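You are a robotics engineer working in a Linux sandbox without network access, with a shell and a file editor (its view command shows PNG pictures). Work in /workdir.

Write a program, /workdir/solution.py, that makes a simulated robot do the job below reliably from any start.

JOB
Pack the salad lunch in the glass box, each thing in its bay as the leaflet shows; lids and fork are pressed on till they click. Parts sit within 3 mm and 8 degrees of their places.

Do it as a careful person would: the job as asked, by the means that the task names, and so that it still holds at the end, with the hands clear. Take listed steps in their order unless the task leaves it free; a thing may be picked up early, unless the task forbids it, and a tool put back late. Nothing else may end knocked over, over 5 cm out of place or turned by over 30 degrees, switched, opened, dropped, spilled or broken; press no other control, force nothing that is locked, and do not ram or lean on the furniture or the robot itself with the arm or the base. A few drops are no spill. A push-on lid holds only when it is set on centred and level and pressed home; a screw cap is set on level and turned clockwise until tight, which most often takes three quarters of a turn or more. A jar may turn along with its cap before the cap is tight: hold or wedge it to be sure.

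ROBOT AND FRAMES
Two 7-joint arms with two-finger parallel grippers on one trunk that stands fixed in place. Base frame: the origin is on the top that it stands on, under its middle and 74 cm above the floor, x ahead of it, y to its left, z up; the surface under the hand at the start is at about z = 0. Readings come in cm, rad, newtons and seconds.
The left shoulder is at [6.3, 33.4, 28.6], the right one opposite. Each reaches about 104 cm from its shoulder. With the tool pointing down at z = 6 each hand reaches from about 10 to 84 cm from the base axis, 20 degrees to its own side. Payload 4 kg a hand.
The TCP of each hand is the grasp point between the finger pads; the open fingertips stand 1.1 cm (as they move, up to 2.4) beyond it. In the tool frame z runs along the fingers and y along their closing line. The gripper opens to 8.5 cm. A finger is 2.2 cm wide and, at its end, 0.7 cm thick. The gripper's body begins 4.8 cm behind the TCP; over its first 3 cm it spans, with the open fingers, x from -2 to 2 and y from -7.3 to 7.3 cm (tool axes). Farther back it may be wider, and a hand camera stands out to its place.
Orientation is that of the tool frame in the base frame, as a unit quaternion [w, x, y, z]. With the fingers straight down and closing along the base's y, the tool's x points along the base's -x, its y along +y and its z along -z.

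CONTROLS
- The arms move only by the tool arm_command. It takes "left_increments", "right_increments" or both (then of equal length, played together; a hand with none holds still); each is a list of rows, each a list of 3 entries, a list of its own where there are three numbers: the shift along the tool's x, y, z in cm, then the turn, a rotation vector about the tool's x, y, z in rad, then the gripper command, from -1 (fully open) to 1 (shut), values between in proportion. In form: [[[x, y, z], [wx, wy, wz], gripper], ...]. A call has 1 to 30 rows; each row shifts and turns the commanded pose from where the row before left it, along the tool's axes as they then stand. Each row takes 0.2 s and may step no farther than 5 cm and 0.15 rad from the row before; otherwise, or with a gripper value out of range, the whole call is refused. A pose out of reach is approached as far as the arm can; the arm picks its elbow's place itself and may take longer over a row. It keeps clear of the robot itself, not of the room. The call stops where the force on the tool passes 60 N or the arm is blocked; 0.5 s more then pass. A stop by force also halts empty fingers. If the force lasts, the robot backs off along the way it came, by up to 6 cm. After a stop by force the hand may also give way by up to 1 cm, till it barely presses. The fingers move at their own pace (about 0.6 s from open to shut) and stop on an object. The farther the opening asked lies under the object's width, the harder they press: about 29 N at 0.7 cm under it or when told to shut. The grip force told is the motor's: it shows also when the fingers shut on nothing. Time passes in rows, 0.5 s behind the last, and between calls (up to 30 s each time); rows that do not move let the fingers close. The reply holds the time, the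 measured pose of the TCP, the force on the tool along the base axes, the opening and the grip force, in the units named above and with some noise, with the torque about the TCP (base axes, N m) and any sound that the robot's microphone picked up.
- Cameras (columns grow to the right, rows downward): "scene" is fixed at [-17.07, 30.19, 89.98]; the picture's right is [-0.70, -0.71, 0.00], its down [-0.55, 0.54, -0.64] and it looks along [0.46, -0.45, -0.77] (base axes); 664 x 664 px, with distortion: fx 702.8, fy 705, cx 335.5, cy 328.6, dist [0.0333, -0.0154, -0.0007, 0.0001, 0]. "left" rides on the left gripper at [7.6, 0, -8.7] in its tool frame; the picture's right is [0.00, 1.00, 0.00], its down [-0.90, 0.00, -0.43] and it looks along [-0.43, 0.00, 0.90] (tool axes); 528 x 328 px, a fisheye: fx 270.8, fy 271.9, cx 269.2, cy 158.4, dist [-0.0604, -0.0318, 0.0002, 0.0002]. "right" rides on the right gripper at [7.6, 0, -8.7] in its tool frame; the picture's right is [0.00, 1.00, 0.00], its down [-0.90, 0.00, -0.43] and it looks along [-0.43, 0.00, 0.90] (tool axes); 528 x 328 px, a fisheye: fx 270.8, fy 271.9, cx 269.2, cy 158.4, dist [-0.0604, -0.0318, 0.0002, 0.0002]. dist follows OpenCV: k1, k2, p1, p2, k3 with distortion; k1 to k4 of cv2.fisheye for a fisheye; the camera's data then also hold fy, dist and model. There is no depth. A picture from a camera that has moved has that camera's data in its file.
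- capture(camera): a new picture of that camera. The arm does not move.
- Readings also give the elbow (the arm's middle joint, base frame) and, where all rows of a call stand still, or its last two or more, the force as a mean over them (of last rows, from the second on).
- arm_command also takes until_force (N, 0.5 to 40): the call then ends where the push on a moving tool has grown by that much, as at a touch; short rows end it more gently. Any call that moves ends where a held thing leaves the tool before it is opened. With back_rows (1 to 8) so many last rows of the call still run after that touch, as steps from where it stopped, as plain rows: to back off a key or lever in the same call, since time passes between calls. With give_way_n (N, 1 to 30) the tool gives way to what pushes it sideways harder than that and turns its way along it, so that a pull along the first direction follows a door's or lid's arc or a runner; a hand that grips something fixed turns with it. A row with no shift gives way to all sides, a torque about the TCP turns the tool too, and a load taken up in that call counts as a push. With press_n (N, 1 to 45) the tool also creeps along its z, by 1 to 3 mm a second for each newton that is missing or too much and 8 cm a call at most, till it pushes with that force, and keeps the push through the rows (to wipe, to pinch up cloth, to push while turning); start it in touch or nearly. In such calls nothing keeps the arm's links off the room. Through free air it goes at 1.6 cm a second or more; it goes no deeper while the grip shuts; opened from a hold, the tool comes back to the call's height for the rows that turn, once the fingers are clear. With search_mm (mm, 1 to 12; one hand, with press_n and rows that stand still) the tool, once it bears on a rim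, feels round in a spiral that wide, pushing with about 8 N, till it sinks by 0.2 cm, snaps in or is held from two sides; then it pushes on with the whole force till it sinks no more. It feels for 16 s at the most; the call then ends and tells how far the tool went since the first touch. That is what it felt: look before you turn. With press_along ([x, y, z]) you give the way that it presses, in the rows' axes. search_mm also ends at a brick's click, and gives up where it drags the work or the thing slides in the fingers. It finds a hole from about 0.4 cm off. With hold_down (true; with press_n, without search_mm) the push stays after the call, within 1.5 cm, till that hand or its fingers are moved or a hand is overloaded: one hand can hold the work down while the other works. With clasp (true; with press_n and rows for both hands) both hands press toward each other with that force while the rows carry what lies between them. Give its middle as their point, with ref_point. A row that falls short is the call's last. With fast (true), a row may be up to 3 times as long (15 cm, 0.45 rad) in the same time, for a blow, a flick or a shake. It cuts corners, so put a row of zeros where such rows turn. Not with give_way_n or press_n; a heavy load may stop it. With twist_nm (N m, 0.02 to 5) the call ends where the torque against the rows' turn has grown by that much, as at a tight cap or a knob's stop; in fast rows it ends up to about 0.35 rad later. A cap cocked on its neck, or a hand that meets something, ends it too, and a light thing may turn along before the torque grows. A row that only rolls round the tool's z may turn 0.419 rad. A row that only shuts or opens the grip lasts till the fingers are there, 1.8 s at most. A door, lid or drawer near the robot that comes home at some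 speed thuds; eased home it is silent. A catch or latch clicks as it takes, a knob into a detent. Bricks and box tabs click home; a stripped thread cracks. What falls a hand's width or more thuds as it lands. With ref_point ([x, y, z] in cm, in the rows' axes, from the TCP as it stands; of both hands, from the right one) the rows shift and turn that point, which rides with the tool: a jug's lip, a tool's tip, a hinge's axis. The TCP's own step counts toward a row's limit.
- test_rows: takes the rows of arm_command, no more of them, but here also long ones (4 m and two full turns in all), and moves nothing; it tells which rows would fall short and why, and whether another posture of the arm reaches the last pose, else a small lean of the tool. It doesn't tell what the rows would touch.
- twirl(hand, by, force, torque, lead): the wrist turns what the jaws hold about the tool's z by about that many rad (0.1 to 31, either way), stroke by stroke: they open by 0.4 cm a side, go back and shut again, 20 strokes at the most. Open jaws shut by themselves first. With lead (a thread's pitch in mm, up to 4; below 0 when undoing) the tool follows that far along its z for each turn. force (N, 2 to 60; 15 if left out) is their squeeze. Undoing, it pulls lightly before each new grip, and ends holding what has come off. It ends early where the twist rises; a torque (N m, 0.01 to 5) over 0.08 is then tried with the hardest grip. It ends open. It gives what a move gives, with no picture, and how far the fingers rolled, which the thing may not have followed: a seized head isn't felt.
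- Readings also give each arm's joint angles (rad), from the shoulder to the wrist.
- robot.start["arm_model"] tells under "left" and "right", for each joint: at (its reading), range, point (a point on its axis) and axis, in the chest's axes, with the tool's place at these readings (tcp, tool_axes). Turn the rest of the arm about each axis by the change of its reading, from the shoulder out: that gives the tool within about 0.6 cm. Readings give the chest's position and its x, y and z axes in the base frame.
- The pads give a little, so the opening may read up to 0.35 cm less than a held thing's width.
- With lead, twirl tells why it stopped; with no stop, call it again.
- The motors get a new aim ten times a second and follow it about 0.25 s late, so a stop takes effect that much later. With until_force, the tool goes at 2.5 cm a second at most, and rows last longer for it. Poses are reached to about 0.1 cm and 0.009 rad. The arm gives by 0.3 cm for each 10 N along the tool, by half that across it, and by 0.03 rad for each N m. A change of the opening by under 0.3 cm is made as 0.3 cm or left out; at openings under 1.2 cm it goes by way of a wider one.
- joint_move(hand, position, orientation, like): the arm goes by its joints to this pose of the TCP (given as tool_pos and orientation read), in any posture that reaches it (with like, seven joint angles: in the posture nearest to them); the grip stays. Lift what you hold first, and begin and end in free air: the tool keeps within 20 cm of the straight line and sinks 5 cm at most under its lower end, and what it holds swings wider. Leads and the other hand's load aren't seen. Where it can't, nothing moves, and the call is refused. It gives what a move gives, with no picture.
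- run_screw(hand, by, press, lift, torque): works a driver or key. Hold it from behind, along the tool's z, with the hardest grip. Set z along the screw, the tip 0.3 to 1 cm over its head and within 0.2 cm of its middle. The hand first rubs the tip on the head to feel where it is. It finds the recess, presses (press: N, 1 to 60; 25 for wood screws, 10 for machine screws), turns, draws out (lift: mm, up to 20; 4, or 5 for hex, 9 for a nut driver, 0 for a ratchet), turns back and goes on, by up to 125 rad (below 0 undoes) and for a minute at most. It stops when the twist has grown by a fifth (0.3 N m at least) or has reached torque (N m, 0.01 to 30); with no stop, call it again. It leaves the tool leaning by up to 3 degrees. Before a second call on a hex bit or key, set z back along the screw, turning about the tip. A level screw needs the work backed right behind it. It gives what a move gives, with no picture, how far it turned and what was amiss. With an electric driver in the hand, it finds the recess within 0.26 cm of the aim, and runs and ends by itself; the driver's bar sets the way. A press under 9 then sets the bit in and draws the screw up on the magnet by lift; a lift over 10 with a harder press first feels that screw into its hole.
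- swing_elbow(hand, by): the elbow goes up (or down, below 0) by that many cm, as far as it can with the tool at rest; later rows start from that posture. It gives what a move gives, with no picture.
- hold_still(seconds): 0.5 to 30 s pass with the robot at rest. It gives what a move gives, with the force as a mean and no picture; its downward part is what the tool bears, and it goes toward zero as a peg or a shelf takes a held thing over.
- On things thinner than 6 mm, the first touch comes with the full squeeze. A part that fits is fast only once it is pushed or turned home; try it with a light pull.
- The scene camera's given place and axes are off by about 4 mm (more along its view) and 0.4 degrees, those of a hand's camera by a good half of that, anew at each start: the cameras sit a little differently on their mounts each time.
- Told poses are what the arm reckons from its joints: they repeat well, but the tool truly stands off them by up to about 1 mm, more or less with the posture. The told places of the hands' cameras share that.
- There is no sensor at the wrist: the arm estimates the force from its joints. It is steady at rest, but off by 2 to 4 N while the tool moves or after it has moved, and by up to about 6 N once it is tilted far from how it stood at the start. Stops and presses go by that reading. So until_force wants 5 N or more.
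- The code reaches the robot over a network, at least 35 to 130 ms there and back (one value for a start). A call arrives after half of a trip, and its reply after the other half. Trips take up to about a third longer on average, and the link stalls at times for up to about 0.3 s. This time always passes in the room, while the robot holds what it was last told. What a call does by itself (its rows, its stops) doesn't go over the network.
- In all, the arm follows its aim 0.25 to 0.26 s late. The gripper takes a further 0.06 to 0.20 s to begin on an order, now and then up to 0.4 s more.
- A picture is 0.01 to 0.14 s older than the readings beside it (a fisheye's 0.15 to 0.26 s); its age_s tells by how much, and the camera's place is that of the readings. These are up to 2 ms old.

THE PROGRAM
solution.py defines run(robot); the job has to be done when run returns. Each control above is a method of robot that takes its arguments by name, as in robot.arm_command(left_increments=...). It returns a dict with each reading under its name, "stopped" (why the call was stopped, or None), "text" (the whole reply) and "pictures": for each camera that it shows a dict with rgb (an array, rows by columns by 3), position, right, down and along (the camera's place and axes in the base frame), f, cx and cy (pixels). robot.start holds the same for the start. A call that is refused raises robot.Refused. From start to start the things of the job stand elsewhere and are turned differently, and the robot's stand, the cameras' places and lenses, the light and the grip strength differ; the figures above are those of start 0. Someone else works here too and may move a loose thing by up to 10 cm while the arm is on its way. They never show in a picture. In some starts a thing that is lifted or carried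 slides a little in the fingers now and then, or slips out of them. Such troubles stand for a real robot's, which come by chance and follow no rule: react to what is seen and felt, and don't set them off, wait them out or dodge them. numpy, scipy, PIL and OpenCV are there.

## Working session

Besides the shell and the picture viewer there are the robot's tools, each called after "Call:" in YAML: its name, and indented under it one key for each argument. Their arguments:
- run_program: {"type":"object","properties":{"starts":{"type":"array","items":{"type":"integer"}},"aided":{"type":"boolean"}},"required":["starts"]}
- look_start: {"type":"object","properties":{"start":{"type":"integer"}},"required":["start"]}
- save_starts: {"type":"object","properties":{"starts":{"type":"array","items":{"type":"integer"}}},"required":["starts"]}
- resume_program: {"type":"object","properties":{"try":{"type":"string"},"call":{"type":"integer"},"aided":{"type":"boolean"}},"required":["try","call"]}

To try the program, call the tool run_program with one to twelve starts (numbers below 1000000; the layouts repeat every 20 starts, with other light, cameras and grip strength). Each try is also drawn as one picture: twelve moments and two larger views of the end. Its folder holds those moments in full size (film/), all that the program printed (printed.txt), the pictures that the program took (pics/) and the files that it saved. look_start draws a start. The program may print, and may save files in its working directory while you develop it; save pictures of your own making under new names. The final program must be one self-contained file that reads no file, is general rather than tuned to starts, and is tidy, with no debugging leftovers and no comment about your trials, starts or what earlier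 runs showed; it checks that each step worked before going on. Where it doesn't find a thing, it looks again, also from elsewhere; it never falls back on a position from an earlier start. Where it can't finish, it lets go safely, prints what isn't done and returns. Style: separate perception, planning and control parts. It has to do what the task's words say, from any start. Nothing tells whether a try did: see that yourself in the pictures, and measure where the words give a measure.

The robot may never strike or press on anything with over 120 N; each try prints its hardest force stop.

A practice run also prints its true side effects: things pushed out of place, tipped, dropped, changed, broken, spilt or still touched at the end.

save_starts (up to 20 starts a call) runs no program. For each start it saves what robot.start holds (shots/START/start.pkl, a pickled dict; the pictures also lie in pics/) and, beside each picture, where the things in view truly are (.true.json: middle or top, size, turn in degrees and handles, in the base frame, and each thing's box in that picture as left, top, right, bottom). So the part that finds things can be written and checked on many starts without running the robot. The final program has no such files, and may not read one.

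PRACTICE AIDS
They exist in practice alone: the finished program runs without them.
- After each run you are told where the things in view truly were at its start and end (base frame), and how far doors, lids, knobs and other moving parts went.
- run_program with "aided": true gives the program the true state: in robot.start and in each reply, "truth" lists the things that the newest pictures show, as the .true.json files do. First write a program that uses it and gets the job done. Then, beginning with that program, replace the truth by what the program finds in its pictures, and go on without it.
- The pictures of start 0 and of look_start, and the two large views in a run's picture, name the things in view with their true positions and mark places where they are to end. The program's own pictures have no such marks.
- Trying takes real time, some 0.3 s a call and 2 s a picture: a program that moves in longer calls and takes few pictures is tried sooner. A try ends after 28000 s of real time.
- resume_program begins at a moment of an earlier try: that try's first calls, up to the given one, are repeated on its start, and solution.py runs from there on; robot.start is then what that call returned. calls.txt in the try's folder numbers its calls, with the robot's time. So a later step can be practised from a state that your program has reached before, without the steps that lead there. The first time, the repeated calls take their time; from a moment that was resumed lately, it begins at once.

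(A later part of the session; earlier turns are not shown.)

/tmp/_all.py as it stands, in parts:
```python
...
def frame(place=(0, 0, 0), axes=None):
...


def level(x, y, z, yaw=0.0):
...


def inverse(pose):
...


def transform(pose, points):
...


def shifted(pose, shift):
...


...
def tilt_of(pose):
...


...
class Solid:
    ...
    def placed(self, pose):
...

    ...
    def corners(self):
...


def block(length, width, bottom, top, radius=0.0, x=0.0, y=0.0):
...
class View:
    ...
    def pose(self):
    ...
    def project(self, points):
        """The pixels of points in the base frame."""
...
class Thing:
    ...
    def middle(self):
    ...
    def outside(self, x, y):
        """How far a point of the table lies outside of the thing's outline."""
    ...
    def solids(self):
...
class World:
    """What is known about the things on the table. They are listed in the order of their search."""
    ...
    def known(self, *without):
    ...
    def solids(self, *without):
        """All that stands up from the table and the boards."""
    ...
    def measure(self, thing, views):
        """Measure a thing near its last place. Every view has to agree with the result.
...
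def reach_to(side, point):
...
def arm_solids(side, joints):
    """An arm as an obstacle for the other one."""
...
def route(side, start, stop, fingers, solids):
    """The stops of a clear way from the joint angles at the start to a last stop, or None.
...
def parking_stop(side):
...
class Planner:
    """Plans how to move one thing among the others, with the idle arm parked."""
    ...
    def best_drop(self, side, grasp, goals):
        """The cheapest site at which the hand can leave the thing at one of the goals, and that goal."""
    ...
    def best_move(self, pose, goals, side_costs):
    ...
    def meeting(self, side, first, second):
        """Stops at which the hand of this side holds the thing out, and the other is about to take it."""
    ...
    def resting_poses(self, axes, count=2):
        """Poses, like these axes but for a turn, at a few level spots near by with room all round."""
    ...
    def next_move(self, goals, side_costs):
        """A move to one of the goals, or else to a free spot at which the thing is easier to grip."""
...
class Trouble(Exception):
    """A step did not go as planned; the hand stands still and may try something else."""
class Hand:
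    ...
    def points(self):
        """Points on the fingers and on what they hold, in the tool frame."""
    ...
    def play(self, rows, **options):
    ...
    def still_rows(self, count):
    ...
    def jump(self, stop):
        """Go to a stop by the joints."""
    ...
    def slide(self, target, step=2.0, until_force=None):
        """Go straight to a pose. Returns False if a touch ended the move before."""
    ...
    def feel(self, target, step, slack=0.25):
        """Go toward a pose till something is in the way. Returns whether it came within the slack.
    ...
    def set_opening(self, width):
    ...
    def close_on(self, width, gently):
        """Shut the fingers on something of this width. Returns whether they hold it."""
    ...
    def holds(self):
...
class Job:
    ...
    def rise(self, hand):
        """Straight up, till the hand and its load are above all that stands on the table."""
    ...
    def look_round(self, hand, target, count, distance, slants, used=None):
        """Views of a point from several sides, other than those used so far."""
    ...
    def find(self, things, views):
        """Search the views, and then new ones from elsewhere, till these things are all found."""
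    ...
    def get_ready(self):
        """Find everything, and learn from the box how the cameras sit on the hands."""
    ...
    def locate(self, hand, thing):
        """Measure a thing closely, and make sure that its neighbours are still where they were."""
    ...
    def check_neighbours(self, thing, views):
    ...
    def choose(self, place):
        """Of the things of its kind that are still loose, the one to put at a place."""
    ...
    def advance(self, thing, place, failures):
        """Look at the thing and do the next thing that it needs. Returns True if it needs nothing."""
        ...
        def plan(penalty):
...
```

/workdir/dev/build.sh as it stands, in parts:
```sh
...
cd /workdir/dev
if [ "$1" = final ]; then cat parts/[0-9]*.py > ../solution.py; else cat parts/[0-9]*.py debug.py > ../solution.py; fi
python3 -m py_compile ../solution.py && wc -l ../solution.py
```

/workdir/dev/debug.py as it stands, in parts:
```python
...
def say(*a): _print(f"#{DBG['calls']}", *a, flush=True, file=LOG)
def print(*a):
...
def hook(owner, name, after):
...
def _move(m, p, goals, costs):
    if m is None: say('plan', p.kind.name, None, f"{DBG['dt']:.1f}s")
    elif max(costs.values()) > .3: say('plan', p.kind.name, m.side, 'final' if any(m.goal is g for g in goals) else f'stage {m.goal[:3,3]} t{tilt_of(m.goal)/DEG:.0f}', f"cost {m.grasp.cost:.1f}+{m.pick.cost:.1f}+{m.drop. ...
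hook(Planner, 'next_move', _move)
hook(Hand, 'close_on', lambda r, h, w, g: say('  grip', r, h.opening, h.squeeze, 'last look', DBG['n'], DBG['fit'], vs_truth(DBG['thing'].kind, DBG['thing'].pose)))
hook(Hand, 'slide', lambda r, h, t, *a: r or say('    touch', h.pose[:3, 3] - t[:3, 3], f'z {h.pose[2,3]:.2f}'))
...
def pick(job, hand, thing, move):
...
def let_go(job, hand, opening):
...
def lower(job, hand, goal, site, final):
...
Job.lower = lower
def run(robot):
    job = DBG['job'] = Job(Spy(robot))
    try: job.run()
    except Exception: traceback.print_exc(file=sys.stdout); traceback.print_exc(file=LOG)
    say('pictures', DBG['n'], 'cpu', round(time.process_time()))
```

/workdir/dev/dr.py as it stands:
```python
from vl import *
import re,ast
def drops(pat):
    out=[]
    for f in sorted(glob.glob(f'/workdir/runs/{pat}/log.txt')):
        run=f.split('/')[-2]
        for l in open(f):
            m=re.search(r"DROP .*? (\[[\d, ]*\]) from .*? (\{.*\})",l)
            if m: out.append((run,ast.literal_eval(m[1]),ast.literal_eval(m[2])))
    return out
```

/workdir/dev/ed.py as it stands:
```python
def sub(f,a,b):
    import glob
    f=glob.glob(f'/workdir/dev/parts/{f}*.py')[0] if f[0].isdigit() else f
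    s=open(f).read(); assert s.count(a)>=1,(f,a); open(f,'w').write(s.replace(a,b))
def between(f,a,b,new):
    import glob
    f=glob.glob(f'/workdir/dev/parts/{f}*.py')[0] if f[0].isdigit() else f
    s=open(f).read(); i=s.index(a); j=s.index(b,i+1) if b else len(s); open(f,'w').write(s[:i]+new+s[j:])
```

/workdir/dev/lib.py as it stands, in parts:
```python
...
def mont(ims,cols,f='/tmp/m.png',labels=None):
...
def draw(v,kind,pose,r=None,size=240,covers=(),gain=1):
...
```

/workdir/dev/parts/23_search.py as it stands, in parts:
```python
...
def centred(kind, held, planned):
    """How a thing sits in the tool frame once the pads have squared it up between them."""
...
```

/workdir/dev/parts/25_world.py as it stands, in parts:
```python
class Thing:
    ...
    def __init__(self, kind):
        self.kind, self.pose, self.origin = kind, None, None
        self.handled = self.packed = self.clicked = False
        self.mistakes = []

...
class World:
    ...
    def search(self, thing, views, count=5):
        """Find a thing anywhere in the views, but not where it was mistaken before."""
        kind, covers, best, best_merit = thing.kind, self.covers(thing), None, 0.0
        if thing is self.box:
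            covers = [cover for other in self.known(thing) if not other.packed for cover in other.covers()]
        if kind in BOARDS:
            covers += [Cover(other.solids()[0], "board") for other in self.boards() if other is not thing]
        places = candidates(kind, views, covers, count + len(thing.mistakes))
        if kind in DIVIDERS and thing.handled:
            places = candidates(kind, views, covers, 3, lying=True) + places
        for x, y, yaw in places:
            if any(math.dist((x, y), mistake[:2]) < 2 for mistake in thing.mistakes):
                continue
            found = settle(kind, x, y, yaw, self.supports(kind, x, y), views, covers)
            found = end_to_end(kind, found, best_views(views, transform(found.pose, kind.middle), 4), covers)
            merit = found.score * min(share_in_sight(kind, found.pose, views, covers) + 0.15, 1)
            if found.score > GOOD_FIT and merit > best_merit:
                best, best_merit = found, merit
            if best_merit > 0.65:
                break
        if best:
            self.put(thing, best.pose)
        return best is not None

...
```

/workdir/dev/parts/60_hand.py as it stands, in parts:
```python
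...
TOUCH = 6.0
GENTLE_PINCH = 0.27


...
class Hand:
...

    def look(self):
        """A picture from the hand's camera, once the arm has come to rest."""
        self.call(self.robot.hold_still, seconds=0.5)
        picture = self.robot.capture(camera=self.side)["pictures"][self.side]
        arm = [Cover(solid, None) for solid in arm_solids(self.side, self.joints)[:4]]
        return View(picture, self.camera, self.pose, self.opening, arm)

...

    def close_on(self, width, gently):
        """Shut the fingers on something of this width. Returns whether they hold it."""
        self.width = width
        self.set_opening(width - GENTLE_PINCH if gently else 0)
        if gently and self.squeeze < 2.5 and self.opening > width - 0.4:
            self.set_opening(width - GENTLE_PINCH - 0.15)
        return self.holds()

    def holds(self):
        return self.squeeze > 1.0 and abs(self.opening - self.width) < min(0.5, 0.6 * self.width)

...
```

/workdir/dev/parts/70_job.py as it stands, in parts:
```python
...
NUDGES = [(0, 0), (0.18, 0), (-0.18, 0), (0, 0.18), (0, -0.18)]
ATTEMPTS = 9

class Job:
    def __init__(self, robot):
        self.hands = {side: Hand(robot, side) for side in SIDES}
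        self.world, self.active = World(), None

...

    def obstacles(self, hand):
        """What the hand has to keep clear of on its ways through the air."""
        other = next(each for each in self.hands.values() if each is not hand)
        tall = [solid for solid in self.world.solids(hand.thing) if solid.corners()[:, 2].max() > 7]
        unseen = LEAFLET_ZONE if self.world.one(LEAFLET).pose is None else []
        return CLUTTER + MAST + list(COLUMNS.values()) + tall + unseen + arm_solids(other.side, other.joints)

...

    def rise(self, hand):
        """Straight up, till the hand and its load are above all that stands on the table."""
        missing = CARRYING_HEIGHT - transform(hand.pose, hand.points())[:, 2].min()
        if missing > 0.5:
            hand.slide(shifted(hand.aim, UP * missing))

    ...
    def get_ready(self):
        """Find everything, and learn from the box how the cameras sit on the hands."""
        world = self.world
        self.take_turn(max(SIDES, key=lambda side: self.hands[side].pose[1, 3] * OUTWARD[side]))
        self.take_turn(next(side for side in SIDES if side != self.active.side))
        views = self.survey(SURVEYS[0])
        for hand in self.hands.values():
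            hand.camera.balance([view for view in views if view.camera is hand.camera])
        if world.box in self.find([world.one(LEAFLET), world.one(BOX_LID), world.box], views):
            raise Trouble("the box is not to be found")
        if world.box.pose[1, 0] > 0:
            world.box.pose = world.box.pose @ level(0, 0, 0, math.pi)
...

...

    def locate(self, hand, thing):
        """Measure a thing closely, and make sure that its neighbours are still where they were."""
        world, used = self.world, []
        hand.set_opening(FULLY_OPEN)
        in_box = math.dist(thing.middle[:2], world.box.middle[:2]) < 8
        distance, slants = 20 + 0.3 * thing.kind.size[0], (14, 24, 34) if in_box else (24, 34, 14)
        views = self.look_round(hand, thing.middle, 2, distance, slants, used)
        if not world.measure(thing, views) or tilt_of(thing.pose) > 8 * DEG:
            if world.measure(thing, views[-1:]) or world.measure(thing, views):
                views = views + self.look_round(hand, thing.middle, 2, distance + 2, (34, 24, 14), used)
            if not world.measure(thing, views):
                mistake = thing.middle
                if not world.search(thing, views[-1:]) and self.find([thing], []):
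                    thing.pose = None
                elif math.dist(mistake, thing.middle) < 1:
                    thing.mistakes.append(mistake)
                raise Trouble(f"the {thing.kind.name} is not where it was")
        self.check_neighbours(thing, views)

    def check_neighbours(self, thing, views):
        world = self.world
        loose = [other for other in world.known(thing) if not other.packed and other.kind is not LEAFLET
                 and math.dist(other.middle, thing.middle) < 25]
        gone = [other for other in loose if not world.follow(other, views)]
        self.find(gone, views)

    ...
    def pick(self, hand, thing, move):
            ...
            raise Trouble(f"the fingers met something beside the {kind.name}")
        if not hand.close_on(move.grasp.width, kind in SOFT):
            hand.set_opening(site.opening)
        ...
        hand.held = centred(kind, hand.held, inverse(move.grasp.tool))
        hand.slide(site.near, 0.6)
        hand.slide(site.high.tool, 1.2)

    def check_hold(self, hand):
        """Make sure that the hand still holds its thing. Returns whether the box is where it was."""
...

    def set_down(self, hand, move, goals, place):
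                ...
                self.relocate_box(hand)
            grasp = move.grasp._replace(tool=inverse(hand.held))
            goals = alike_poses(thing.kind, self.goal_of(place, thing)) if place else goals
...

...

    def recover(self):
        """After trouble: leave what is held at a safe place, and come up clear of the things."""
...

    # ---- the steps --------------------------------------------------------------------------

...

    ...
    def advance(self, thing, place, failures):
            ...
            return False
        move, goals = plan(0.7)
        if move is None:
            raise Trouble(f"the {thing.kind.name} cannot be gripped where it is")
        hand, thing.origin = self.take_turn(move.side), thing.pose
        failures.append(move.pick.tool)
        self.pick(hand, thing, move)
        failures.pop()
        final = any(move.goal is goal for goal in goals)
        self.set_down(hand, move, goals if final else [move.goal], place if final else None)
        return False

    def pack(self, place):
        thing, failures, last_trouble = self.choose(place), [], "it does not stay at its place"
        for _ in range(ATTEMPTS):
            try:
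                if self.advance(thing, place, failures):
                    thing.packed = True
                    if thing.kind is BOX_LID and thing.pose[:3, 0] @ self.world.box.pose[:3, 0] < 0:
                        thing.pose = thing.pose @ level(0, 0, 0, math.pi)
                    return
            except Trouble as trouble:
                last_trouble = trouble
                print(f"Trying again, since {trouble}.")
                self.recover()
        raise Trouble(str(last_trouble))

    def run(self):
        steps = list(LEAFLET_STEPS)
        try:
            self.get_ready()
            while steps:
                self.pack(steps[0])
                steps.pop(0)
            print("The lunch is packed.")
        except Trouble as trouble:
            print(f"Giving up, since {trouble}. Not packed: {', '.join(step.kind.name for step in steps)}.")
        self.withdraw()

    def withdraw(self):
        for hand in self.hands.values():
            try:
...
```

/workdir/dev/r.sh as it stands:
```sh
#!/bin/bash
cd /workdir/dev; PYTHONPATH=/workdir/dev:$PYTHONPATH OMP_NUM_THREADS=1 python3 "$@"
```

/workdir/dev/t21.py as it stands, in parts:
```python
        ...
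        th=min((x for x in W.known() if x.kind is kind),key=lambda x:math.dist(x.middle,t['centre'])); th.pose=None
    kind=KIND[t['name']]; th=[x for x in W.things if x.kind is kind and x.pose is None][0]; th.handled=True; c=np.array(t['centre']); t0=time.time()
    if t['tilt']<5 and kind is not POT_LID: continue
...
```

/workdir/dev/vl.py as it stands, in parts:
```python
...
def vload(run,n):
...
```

```bash
cd /workdir/dev; cat > /tmp/e.py <<'E'
from ed import *
# ---------------- hand
sub('60','''GENTLE_PINCH = 0.27
''','''GENTLE_PINCH, EDGE_PINCH = 0.27, 0.55
''')
between('60','    def close_on','    def holds','''    def close_on(self, thing, grasp):
        """Shut the fingers on a thing, as hard as it bears. Returns whether they hold it."""
        self.width, edgewise = grasp.width, thing.kind in DIVIDERS and grasp.width > 2
        self.set_opening(self.width - GENTLE_PINCH if thing.kind in SOFT else self.width - EDGE_PINCH if edgewise else 0)
        if thing.kind in SOFT and self.squeeze < 2.5 and self.opening > self.width - 0.4:
            self.set_opening(self.width - GENTLE_PINCH - 0.15)
        if self.holds():
            self.thing, self.held = thing, centred(thing.kind, inverse(self.pose) @ thing.pose, inverse(grasp.tool))
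        return self.holds()

''')
sub('60','''    def look(self):''','''    def bulk(self):
        """The arm, its fingers and their load, as obstacles for the other arm."""
        load = [] if self.thing is None else [solid.placed(self.pose @ self.held) for solid in self.thing.kind.solids]
        return arm_solids(self.side, self.joints) + [block(3, self.opening + 3, -5, 2.3).placed(self.pose)] + load

    def look(self):''')
# ---------------- job
between('70','    def obstacles','    def rise','''    def other(self, hand):
        return self.hands[OTHER_SIDE[hand.side]]

    def obstacles(self, hand):
        """What the hand has to keep clear of on its ways through the air."""
        other = self.other(hand)
        tall = [solid for solid in self.world.solids(hand.thing, other.thing) if solid.corners()[:, 2].max() > 7]
        unseen = LEAFLET_ZONE if self.world.one(LEAFLET).pose is None else []
        return CLUTTER + MAST + list(COLUMNS.values()) + tall + unseen + other.bulk()

    def travel(self, hand, stop):
        stops = route(hand.side, hand.joints, stop, hand.points(), self.obstacles(hand))
        if stops is None:
            raise Trouble("there is no clear way for the arm")
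        for each in stops:
            hand.jump(each)

    def park(self, hand):
        stop = parking_stop(hand.side)
        if math.dist(hand.pose[:3, 3], stop.tool[:3, 3]) > 1:
            self.travel(hand, stop)

    def take_turn(self, side):
        """The hand of this side, once the other one is out of the way."""
        self.park(self.hands[OTHER_SIDE[side]])
        self.active = self.hands[side]
        return self.active

''')
sub('70','''        self.take_turn(max(SIDES, key=lambda side: self.hands[side].pose[1, 3] * OUTWARD[side]))
        self.take_turn(next(side for side in SIDES if side != self.active.side))
''','''        self.take_turn(min(SIDES, key=lambda side: self.hands[side].pose[1, 3] * OUTWARD[side]))
''')
sub('70','self.world, self.active = World(), None','self.world, self.active, self.unsure = World(), self.hands["left"], False')
between('70','    def locate','    def check_neighbours','''    def locate(self, hand, thing):
        """Measure a thing closely, and make sure that its neighbours are still where they were."""
        world, used = self.world, []
        hand.set_opening(FULLY_OPEN)
        distance = 20 + 0.3 * thing.kind.size[0]
        slants = (14, 24, 34) if world.box.outside(*thing.middle[:2]) < 0 else (24, 34, 14)
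        views = self.look_round(hand, thing.middle, 2, distance, slants, used)
        agreed = world.measure(thing, views)
        if agreed and tilt_of(thing.pose) > 8 * DEG or not agreed and world.measure(thing, views[-1:]):
            views = views[-1 - agreed:] + self.look_round(hand, thing.middle, 2, distance + 2, (34, 24, 14), used)
            agreed = world.measure(thing, views)
        if not agreed:
            self.find_anew(thing, views[-1:])
            raise Trouble(f"the {thing.kind.name} is not where it was")
        self.check_neighbours(thing, views)

    def find_anew(self, thing, views):
        """Search for a thing that is not where it seemed to be, and do not be misled there twice."""
        seemed, thing.handled = thing.middle, False
        if self.find([thing], views):
            thing.pose = None
        elif math.dist(seemed, thing.middle) < 1:
            thing.mistakes.append(seemed)

''')
between('70','''        if not hand.close_on(move''','''        hand.slide(site.near, 0.6)''','''        if not hand.close_on(thing, move.grasp):
            hand.set_opening(site.opening)
            raise Trouble(f"the fingers missed the {kind.name}")
''')
sub('70','''    def check_hold(self''','''    def hand_over(self, giver, meeting):
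        """Pass the held thing to the other hand in the air. Returns that hand."""
        taker, thing, grasp = self.other(giver), giver.thing, meeting.grasp
        self.travel(giver, meeting.giver)
        thing.pose = giver.pose @ giver.held
        taker.set_opening(grasp.width + TAKING_SPARE)
        self.travel(taker, meeting.taker)
        leaver, width = taker, grasp.width
        try:
            if not (taker.feel(thing.pose @ grasp.tool, 0.7) and taker.close_on(thing, grasp)):
                raise Trouble(f"the {thing.kind.name} did not pass from hand to hand")
            giver.thing, leaver, width, self.active = None, giver, giver.width, taker
        finally:
            leaver.set_opening(width + TAKING_SPARE)
            leaver.slide(leaver.aim @ frame(-STAND_OFF * UP), 1.0)
        return self.take_turn(taker.side)

    def check_hold(self''')
between('70','    def recover(self)','    # ---- the steps','''    def carry(self, thing, move, goals, place, failures):
        """Make a move. It is the last one for the thing if it ends at one of the goals."""
        hand, thing.origin = self.take_turn(move.side), thing.pose
        failures.append(move.pick.tool)
        self.pick(hand, thing, move)
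        failures.pop()
        if move.meeting:
            hand = self.hand_over(hand, move.meeting)
        final = any(move.goal is goal for goal in goals)
        self.set_down(hand, move, goals if final else [move.goal], place if final else None)

    def put_aside(self, hand):
        """Leave the held thing where it came from, or at a free spot, or else right below."""
        thing, grasp = hand.thing, Grasp(inverse(hand.held), hand.width)
        planner = Planner(self.world, thing)
        for goals in ([thing.origin], planner.resting_poses(np.eye(3)), planner.resting_poses(thing.origin[:3, :3])):
            site, goal = planner.best_drop(hand.side, grasp, goals)
            if site and route(hand.side, hand.joints, site.high, hand.points(), self.obstacles(hand)):
                self.travel(hand, site.high)
                hand.slide(site.near, 1.0)
                if self.lower(hand, goal, site, False):
                    return
                break
        hand.feel(shifted(hand.aim, -UP * transform(hand.pose, hand.points())[:, 2].min()), 0.4)
        thing.pose = hand.pose @ hand.held
        self.let_go(hand, hand.width + 1.2)

    def recover(self):
        """After trouble: come up clear of the things, and empty the hand or look for what it lost."""
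        hand, thing = self.active, self.active.thing
        if thing and not hand.holds():
            x, y, _ = transform(hand.pose @ hand.held, thing.kind.middle)
            hand.thing, thing.pose, thing.handled, thing.mistakes = None, None, False, []
            thing.dropped, self.unsure = True, self.unsure or self.world.box.outside(x, y) < 8
            self.rise(hand)
            hand.set_opening(FULLY_OPEN)
            self.find([thing], self.look_round(self.take_turn(hand.side), np.array([x, y, 2]), 3, 32, (14, 24, 34)))
        self.rise(hand)
        if hand.thing:
            self.put_aside(self.take_turn(hand.side))

''')
sub('70','grasp = move.grasp._replace(tool=inverse(hand.held))','grasp = Grasp(inverse(hand.held), hand.width)')
between('70','''        move, goals = plan(0.7)''','def run(robot)','''        move, goals = plan(0.7)
        if move:
            self.carry(thing, move, goals, place, failures)
        elif not self.make_room(thing, goals):
            raise Trouble(f"the {thing.kind.name} cannot be gripped where it is")
        return False

    def make_room(self, thing, goals):
        """Move a loose neighbour to a free spot if it keeps the fingers from the thing."""
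        world, costs = self.world, dict.fromkeys(SIDES, 0)
        for other in sorted(world.known(thing), key=lambda other: other.outside(*thing.middle[:2])):
            if other.packed or other.kind in FIXTURES + DIVIDERS or other.outside(*thing.middle[:2]) > 11:
                continue
            if Planner(world, thing, without=other).next_move(goals, costs):
                self.locate(self.take_turn(min(SIDES, key=lambda side: reach_to(side, other.middle))), other)
                planner = Planner(world, other)
                if move := planner.best_move(other.pose, planner.resting_poses(np.eye(3)), costs):
                    self.carry(other, move, [], None, [])
                    return True
        return False

    def pack(self, thing, place):
        failures, last_trouble = [], f"the {thing.kind.name} does not stay at its place"
        thing.packed = False
        for _ in range(ATTEMPTS):
            try:
                self.recover()
                if self.advance(thing, place, failures):
                    thing.packed = True
                    if thing.kind is BOX_LID and thing.pose[:3, 0] @ self.world.box.pose[:3, 0] < 0:
                        thing.pose = thing.pose @ level(0, 0, 0, math.pi)
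                    return
            except Trouble as trouble:
                last_trouble = trouble
                print(f"Trying again, since {trouble}.")
        raise Trouble(str(last_trouble))

    def inspect(self, done):
        """Something has fallen near the open box: see again to the food and the pots in it."""
        self.unsure = False
        lidded = [place.holder for _, place in done]
        for thing, place in done:
            if thing.kind not in DIVIDERS + tuple(lidded) and BOX_LID not in (each.kind for each, _ in done):
                self.pack(thing, place)

    def run(self):
        done = []
        try:
            self.get_ready()
            for place in LEAFLET_STEPS:
                thing = self.choose(place)
                self.pack(thing, place)
                if self.unsure:
                    self.inspect(done + [(thing, place)])
                done.append((thing, place))
            print("The lunch is packed.")
        except Trouble as trouble:
            missing = ", ".join(place.kind.name for place in LEAFLET_STEPS[len(done):])
            print(f"Giving up, since {trouble}. Not packed: {missing}.")
        self.withdraw()

    def withdraw(self):
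        """Let go of all, and take the hands clear."""
        for hand in (self.active, self.other(self.active)):
            try:
                self.rise(hand)
                if hand.thing and hand.holds():
                    self.put_aside(hand)
                self.park(hand)
            except Trouble as trouble:
                print(f"The {hand.side} hand stays where it is, since {trouble}.")


''')
sub('70','ATTEMPTS = 9','ATTEMPTS = 12')
sub('25','self.handled = self.packed = self.clicked = False','self.handled = self.dropped = self.packed = self.clicked = False')
sub('25','if kind in DIVIDERS and thing.handled:','if kind in DIVIDERS and thing.dropped:')
sub('debug.py',"hook(Hand, 'close_on', lambda r, h, w, g:","hook(Hand, 'close_on', lambda r, h, w, g: 0 and 1 or")
sub('debug.py',"say('plan', p.kind.name, m.side, 'final'","say('plan', p.kind.name, m.side, 'HANDOVER' * bool(m.meeting), f'w{m.grasp.width:.1f}', 'final'")
sub('t21.py','th.handled=True','th.dropped=True')
E
./r.sh /tmp/e.py
cat > inject.py <<'E'
# practice only: let things fall on the way, to exercise the recovery
_set_down = Job.set_down
RNG = []
def set_down(job, hand, move, goals, place):
    thing = hand.thing
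    if not RNG: RNG.append(np.random.default_rng(int(job.hands['left'].robot.start['left_tool_pos'][0] * 100) + SEED))
    rng = RNG[0]
    if place and not thing.dropped and not thing.clicked and rng.random() < DROP(thing.kind) and math.dist(thing.origin[:2, 3], move.goal[:2, 3]) > 3:
        d = (move.drop.high.tool[:3, 3] - hand.aim[:3, 3]) * (1, 1, 0); d *= rng.uniform(.1, 1.0) ** 1.5; n = max(1, int(np.linalg.norm(d) / 3.2) + 1)
        step = (d / n @ hand.aim[:3, :3]).tolist(); op = float(np.clip(1 - 2 * (hand.width + 1.3) / 8.5, -1, 1)); grip = hand.grip
        hand.play([[step, [0, 0, 0], grip]] * max(n - 2, 0) + [[step, [0, 0, 0], op]] * min(n + 1, 3)); hand.aim = hand.pose
        hand.play([[[0, 0, 0], [0, 0, 0], op]] * 2); hand.play(hand.still_rows(2)); say('INJECTED drop of', thing.kind.name, hand.pose[:3, 3])
        raise Trouble('it slipped out')
    return _set_down(job, hand, move, goals, place)
Job.set_down = set_down
E
cat > inj.sh <<'E'
#!/bin/bash
# inj.sh 'python lines'
cd /workdir/dev; (cat parts/[0-9]*.py debug.py inject.py; echo "SEED=0"; echo "$1") > ../solution.py; python3 -m py_compile ../solution.py
E
chmod +x inj.sh; ./inj.sh 'DROP=lambda k: 1; del LEAFLET_STEPS[3:]'
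```

```text
(no output)
```

Call:
run_program:
  starts: [2,9,15]
  aided: true

```text
start 2: the program ran to its end; ended at 604 s after 233 calls; force stops 0; side effects: none; picture: runs/022_start2/film.png
truly, at the start (base frame, cm): glass lunch box middle [28.9, 10.5, 3.2], turned -90.0 degrees; long divider middle [33.9, 49.1, 3.6], turned 2.0 degrees; short divider middle [34.1, 43.8, 3.6], turned 2.0 degrees; short divider middle [34.4, 38.5, 3.6], turned 2.0 degrees; lettuce chunk middle [39.4, 27.3, 3.1], turned 83.0 degrees; boiled egg half middle [29.1, 25.9, 2.3], turned -133.0 degrees; dressing pot middle [37.0, -3.7, 2.9], turned 81.0 degrees; bacon pot middle [26.9, -9.2, 2.9], turned -116.0 degrees; pot lid middle [8.4, -16.3, 0.6], turned 154.0 degrees; pot lid middle [28.9, -18.9, 1.8], turned -164.0 degrees; lunch box lid middle [42.9, -26.1, 2.4], turned 92.0 degrees; travel fork middle [23.8, 43.0, 1.7], turned -86.0 degrees; prep board middle [32.4, 38.5, 1.1], turned -88.0 degrees; lunch leaflet middle [59.0, 13.9, 13.3], turned -93.0 degrees; prep board middle [32.9, -18.0, 0.6], turned -93.0 degrees
truly, at the end (base frame, cm): glass lunch box middle [28.9, 10.5, 3.2], turned -90.0 degrees; long divider middle [33.1, 40.8, 2.3], turned 2.0 degrees; short divider middle [34.1, 44.1, 3.6], turned 2.0 degrees; short divider middle [34.4, 38.3, 3.6], turned 2.0 degrees; lettuce chunk middle [39.4, 27.3, 3.1], turned 83.0 degrees; boiled egg half middle [29.1, 25.9, 2.3], turned -133.0 degrees; dressing pot middle [37.0, -3.7, 2.9], turned 81.0 degrees; bacon pot middle [26.9, -9.2, 2.9], turned -116.0 degrees; pot lid middle [8.4, -16.3, 0.6], turned 154.0 degrees; pot lid middle [28.9, -18.9, 1.8], turned -164.0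 degrees; lunch box lid middle [42.9, -26.1, 2.4], turned 92.0 degrees; travel fork middle [23.8, 43.0, 1.7], turned -86.0 degrees; prep board middle [32.4, 38.5, 1.1], turned -88.0 degrees
Giving up, since the long divider cannot be gripped where it is. Not packed: long divider, short divider, short divider.

start 9: the program ran to its end; ended at 567 s after 231 calls; force stops 0; side effects: none; picture: runs/022_start9/film.png
truly, at the start (base frame, cm): glass lunch box middle [29.4, -8.2, 3.2], turned -171.0 degrees; long divider middle [34.4, 28.8, 3.6], turned -2.0 degrees; short divider middle [34.2, 23.5, 3.6], turned -2.0 degrees; short divider middle [34.1, 18.2, 3.6], turned -2.0 degrees; lettuce chunk middle [44.8, 13.3, 2.7], turned -84.0 degrees; boiled egg half middle [23.1, 7.2, 2.3], turned 73.0 degrees; dressing pot middle [23.6, -21.6, 2.4], turned 123.0 degrees; bacon pot middle [23.1, -33.5, 2.9], turned -90.0 degrees; pot lid middle [19.0, -42.2, 1.6], turned 82.0 degrees; pot lid middle [23.1, -49.6, 1.8], turned -90.0 degrees; lunch box lid middle [39.9, -46.4, 2.6], turned -125.0 degrees; travel fork middle [23.8, 23.5, 1.7], turned -90.0 degrees; lunch leaflet middle [59.4, -2.1, 13.3], turned -91.0 degrees; prep board middle [31.9, -38.0, 0.6], turned -90.0 degrees; prep board middle [32.1, 18.4, 1.1], turned -92.0 degrees
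truly, at the end (base frame, cm): glass lunch box middle [29.4, -8.2, 3.2], turned -171.0 degrees; long divider middle [30.6, 1.1, 1.1], turned 8.0 degrees; short divider middle [34.2, 23.5, 3.6], turned -2.0 degrees; short divider middle [34.1, 18.2, 3.6], turned -2.0 degrees; lettuce chunk middle [44.8, 13.3, 2.7], turned -84.0 degrees; boiled egg half middle [23.1, 7.2, 2.3], turned 73.0 degrees; dressing pot middle [23.6, -21.6, 2.4], turned 123.0 degrees; bacon pot middle [23.1, -33.5, 2.9], turned -90.0 degrees; pot lid middle [19.0, -42.2, 1.6], turned 82.0 degrees; pot lid middle [23.1, -49.6, 1.8], turned -90.0 degrees; lunch box lid middle [39.9, -46.4, 2.6], turned -125.0 degrees; travel fork middle [23.8, 23.5, 1.7], turned -90.0 degrees; prep board middle [31.9, -38.0, 0.6], turned -90.0 degrees
Giving up, since the long divider cannot be gripped where it is. Not packed: long divider, short divider, short divider.

start 15: the program ran to its end; ended at 960 s after 400 calls; force stops 0; side effects: none; picture: runs/022_start15/film.png
truly, at the start (base frame, cm): glass lunch box middle [29.0, 11.1, 3.2], turned -98.0 degrees; long divider middle [34.4, 49.4, 3.6], turned -3.0 degrees; short divider middle [34.1, 44.1, 3.6], turned -3.0 degrees; short divider middle [33.8, 38.8, 3.6], turned -3.0 degrees; lettuce chunk middle [30.3, 28.6, 3.1], turned -114.0 degrees; boiled egg half middle [22.8, 31.7, 2.3], turned -105.0 degrees; dressing pot middle [23.1, -6.0, 2.9], turned -90.0 degrees; bacon pot middle [23.1, -13.5, 2.9], turned -90.0 degrees; pot lid middle [15.3, -21.8, 0.6], turned -124.0 degrees; pot lid middle [25.0, -29.7, 1.8], turned -135.0 degrees; lunch box lid middle [36.7, -18.0, 2.6], turned -90.0 degrees; travel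 fork middle [23.7, 44.3, 1.7], turned -91.0 degrees; prep board middle [31.9, -18.0, 0.6], turned -90.0 degrees; lunch leaflet middle [57.7, 17.6, 13.3], turned -85.0 degrees; prep board middle [31.8, 39.0, 1.1], turned -93.0 degrees
truly, at the end (base frame, cm): glass lunch box middle [29.0, 11.1, 3.2], turned -98.0 degrees; long divider middle [29.0, 11.1, 3.1], turned 172.0 degrees; short divider middle [32.3, 36.2, 1.9], turned -3.0 degrees; short divider middle [29.6, 15.9, 3.1], turned 82.0 degrees; lettuce chunk middle [30.3, 28.5, 3.1], turned -113.0 degrees; boiled egg half middle [22.8, 31.7, 2.3], turned -105.0 degrees; dressing pot middle [23.1, -6.0, 2.9], turned -90.0 degrees; bacon pot middle [23.1, -13.5, 2.9], turned -90.0 degrees; pot lid middle [15.3, -21.8, 0.6], turned -124.0 degrees; pot lid middle [25.0, -29.7, 1.8], turned -135.0 degrees; lunch box lid middle [36.7, -18.0, 2.6], turned -90.0 degrees; travel fork middle [23.7, 44.3, 1.7], turned -91.0 degrees; prep board middle [31.8, 39.0, 1.1], turned -93.0 degrees
Giving up, since the short divider cannot be gripped where it is. Not packed: short divider.
```

```bash
cd /workdir/runs; grep -n "" 022_start15/log.txt | sed -n 2,52p | cut -d: -f2- | cut -c1-150; for s in 2 9; do grep -A4 INJ 022_start$s/log.txt | cut -c1-150; done; cat > /workdir/dev/last.py <<'E'
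from vl import *
ims=[];lab=[]
for a in sys.argv[1:]:
    run,n,k=a.split(':'); kind=eval(k)
    for m in (int(n)-1,int(n)):
        v=vload(run,m); th=min((t for t in v.W.known() if t.kind is kind and not t.packed),key=lambda t:np.linalg.norm(v.project(t.middle)-v.centre))
        ims.append(draw(v,kind,th.pose,r=110,size=310,gain=150/np.median(v.rgb[100:250,150:400]))); lab.append(f'{run}:{m}')
mont(ims,4,labels=lab)
E
for s in 2 9 15; do ls 022_start$s/v*.pkl | tail -1; done
```

```text
#65 measure long divider True [17, 18] (0.68, 183) [34.39 49.38  3.6 ] err [-0.01 -0.02 -0.  ] y-0 t0/0
#65 plan long divider left  w1.1 final cost 0.0+0.1+0.1 lean 0/0 open 3.1/1.8 0.0s
#73   grip True 1.13 25.9 last look 19 (0.49, 100) err [-0.36  0.   -0.  ] y-0 t0/0
#76   ! arm_command heard: thud
#78 INJECTED drop of long divider [31.53 29.07 15.69]
#78 >> Trying again, since it slipped out.
#88 search long divider True [20, 21, 22] [32.93 34.81  1.91] err [-0.07  0.01  0.11] y-0 t90/90
#95 measure long divider True [23, 24] (0.84, 172) [32.92 34.81  1.85] err [-0.08  0.01  0.05] y-0 t90/90
#101 measure long divider True [23, 24, 25, 26] (0.82, 354) [32.93 34.8   1.86] err [-0.07  0.    0.06] y-0 t90/90
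#101 plan long divider left HANDOVER w4.8 final cost 3.2+1.8+0.0 lean 15/0 open 6.8/1.8 3.6s
#110   grip True 4.8 13.1 last look 27 (0.76, 78) err [-0.04  0.01  0.06] y-1 t90/90
#118   grip True 1.15 25.8 last look 27 (0.76, 78) err [ -2.98 -34.83  17.21] y24 t45/90
#126   follow glass box True [28] (0.89, 178) err [-0.09 -0.18 -0.05] y-0 t0/0
#129     touch [0.03 0.07 0.64] z 5.43
#129   let go off [0.04 0.06 0.04] 1.13 25.7
#139 measure long divider True [29, 30] (0.68, 176) [28.81 10.93  3.1 ] err [-0.09 -0.17  0.  ] y-0 t0/0
#148 measure short divider True [31, 32] (0.69, 147) [33.78 38.79  3.6 ] err [-0.02 -0.01  0.  ] y-0 t0/0
#148 plan short divider left  w0.3 final cost 0.0+0.4+0.2 lean 0/0 open 2.3/1.5 0.0s
#156   grip True 0.31 21.8 last look 33 (0.6, 97) err [-0.   -0.02  0.  ] y-0 t0/0
#161 INJECTED drop of short divider [31.02 23.74 15.62]
#161 >> Trying again, since it slipped out.
#171 search short divider True [34, 35, 36] [32.12 27.65  5.3 ] err [-0.08  0.05  0.1 ] y-0 t91/90
#178 measure short divider True [37, 38] (0.72, 182) [32.13 27.64  5.27] err [-0.07  0.04  0.07] y-0 t89/90
#184 measure short divider True [37, 38, 39, 40] (0.71, 344) [32.12 27.65  5.23] err [-0.08  0.05  0.03] y-0 t90/90
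#184 plan short divider left HANDOVER w4.8 final cost 1.4+0.1+0.0 lean 0/10 open 6.8/1.5 4.6s
#192   grip True 4.8 12.3 last look 41 (0.56, 100) err [-0.04  0.04  0.03] y-0 t90/90
#200   grip True 0.31 21.9 last look 41 (0.56, 100) err [ -2.11 -27.62  13.79] y10 t46/90
#208   follow glass box True [42] (0.56, 100) err [-0.08 -0.01 -0.05] y0 t0/0
#214     touch [-0.03 -0.    0.59] z 5.39
#214   let go off [-0.03 -0.   -0.01] 0.31 21.4
#224 measure short divider True [43, 44] (0.75, 83) [29.5  15.72  3.1 ] err [-0.1  -0.18 -0.  ] y-0 t0/0
#233 measure short divider True [45, 46] (0.7, 151) [34.11 44.07  3.6 ] err [ 0.01 -0.03 -0.  ] y-0 t0/0
#233 plan short divider left  w0.3 final cost 0.0+0.1+0.1 lean 0/0 open 2.3/1.5 0.0s
#241   grip True 0.31 21.4 last look 47 (0.62, 97) err [-0.   -0.02 -0.  ] y-0 t0/0
#244   ! arm_command heard: thud
#246 INJECTED drop of short divider [32.54 34.5  15.62]
#246 >> Trying again, since it slipped out.
#256 search short divider True [48, 49, 50] [32.25 36.19  2.05] err [-0.05 -0.01  0.15] y-0 t105/104
#256 plan short divider None 2.1s
#263 measure short divider True [51, 52] (0.76, 176) [32.24 36.17  2.02] err [-0.06 -0.03  0.12] y-0 t74/104
#269 measure short divider True [51, 52, 53, 54] (0.74, 344) [32.26 36.17  2.03] err [-0.04 -0.03  0.13] y-0 t74/104
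#269 plan short divider None 2.2s
#269 plan short divider None 2.1s
#269 plan short divider None 2.2s
#269 plan short divider None 2.2s
#269 >> Trying again, since the short divider cannot be gripped where it is.
#269 plan short divider None 2.3s
#276 measure short divider True [55, 56] (0.74, 183) [32.25 36.19  2.04] err [-0.05 -0.01  0.14] y-0 t78/104
#282 measure short divider True [55, 56, 57, 58] (0.76, 344) [32.26 36.17  2.06] err [-0.04 -0.03  0.16] y-0 t74/104
#282 plan short divider None 2.3s
#282 plan short divider None 2.2s
#79 INJECTED drop of long divider [32.52 37.86 15.65]
#79 >> Trying again, since it slipped out.
#89 search long divider True [20, 21, 22] [33.19 40.84  2.31] err [0.09 0.04 0.01] y1 t63/65
#89 plan long divider None 1.8s
#96 measure long divider True [23, 24] (0.86, 111) [33.18 40.76  2.37] err [ 0.08 -0.04  0.07] y0 t64/65
#76 INJECTED drop of long divider [29.87 -4.42 15.68]
#76 >> Trying again, since it slipped out.
#86 search long divider True [20, 21, 22] [30.65  1.09  1.19] err [ 0.05 -0.01  0.09] y0 t63/66
#86 plan long divider None 3.0s
#93 measure long divider True [23, 24] (0.78, 200) [30.63  1.11  1.14] err [0.03 0.01 0.04] y0 t64/66
022_start2/v066.pkl
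022_start9/v066.pkl
022_start15/v094.pkl
```

```bash
cd /workdir/dev; wc -l parts/*.py; cat build.sh; ls /workdir/runs | tail -20
```

```text
   168 parts/10_geometry.py
   113 parts/12_robotmodel.py
   145 parts/14_things.py
   112 parts/20_views.py
   122 parts/22_fit.py
   247 parts/23_search.py
   133 parts/25_world.py
   143 parts/41_paths.py
   274 parts/43_grasps.py
   123 parts/60_hand.py
   450 parts/70_job.py
  2030 total
#!/bin/bash
cd /workdir/dev
if [ "$1" = final ]; then cat parts/[0-9]*.py > ../solution.py; else cat parts/[0-9]*.py debug.py > ../solution.py; fi
python3 -m py_compile ../solution.py && wc -l ../solution.py
017_start6
017_start7
017_start8
017_start9
018_start12
019_start12
020_start10
020_start12
020_start13
020_start14
020_start2
020_start3
020_start8
020_start9
021_start15
021_start2
021_start9
022_start15
022_start2
022_start9
```

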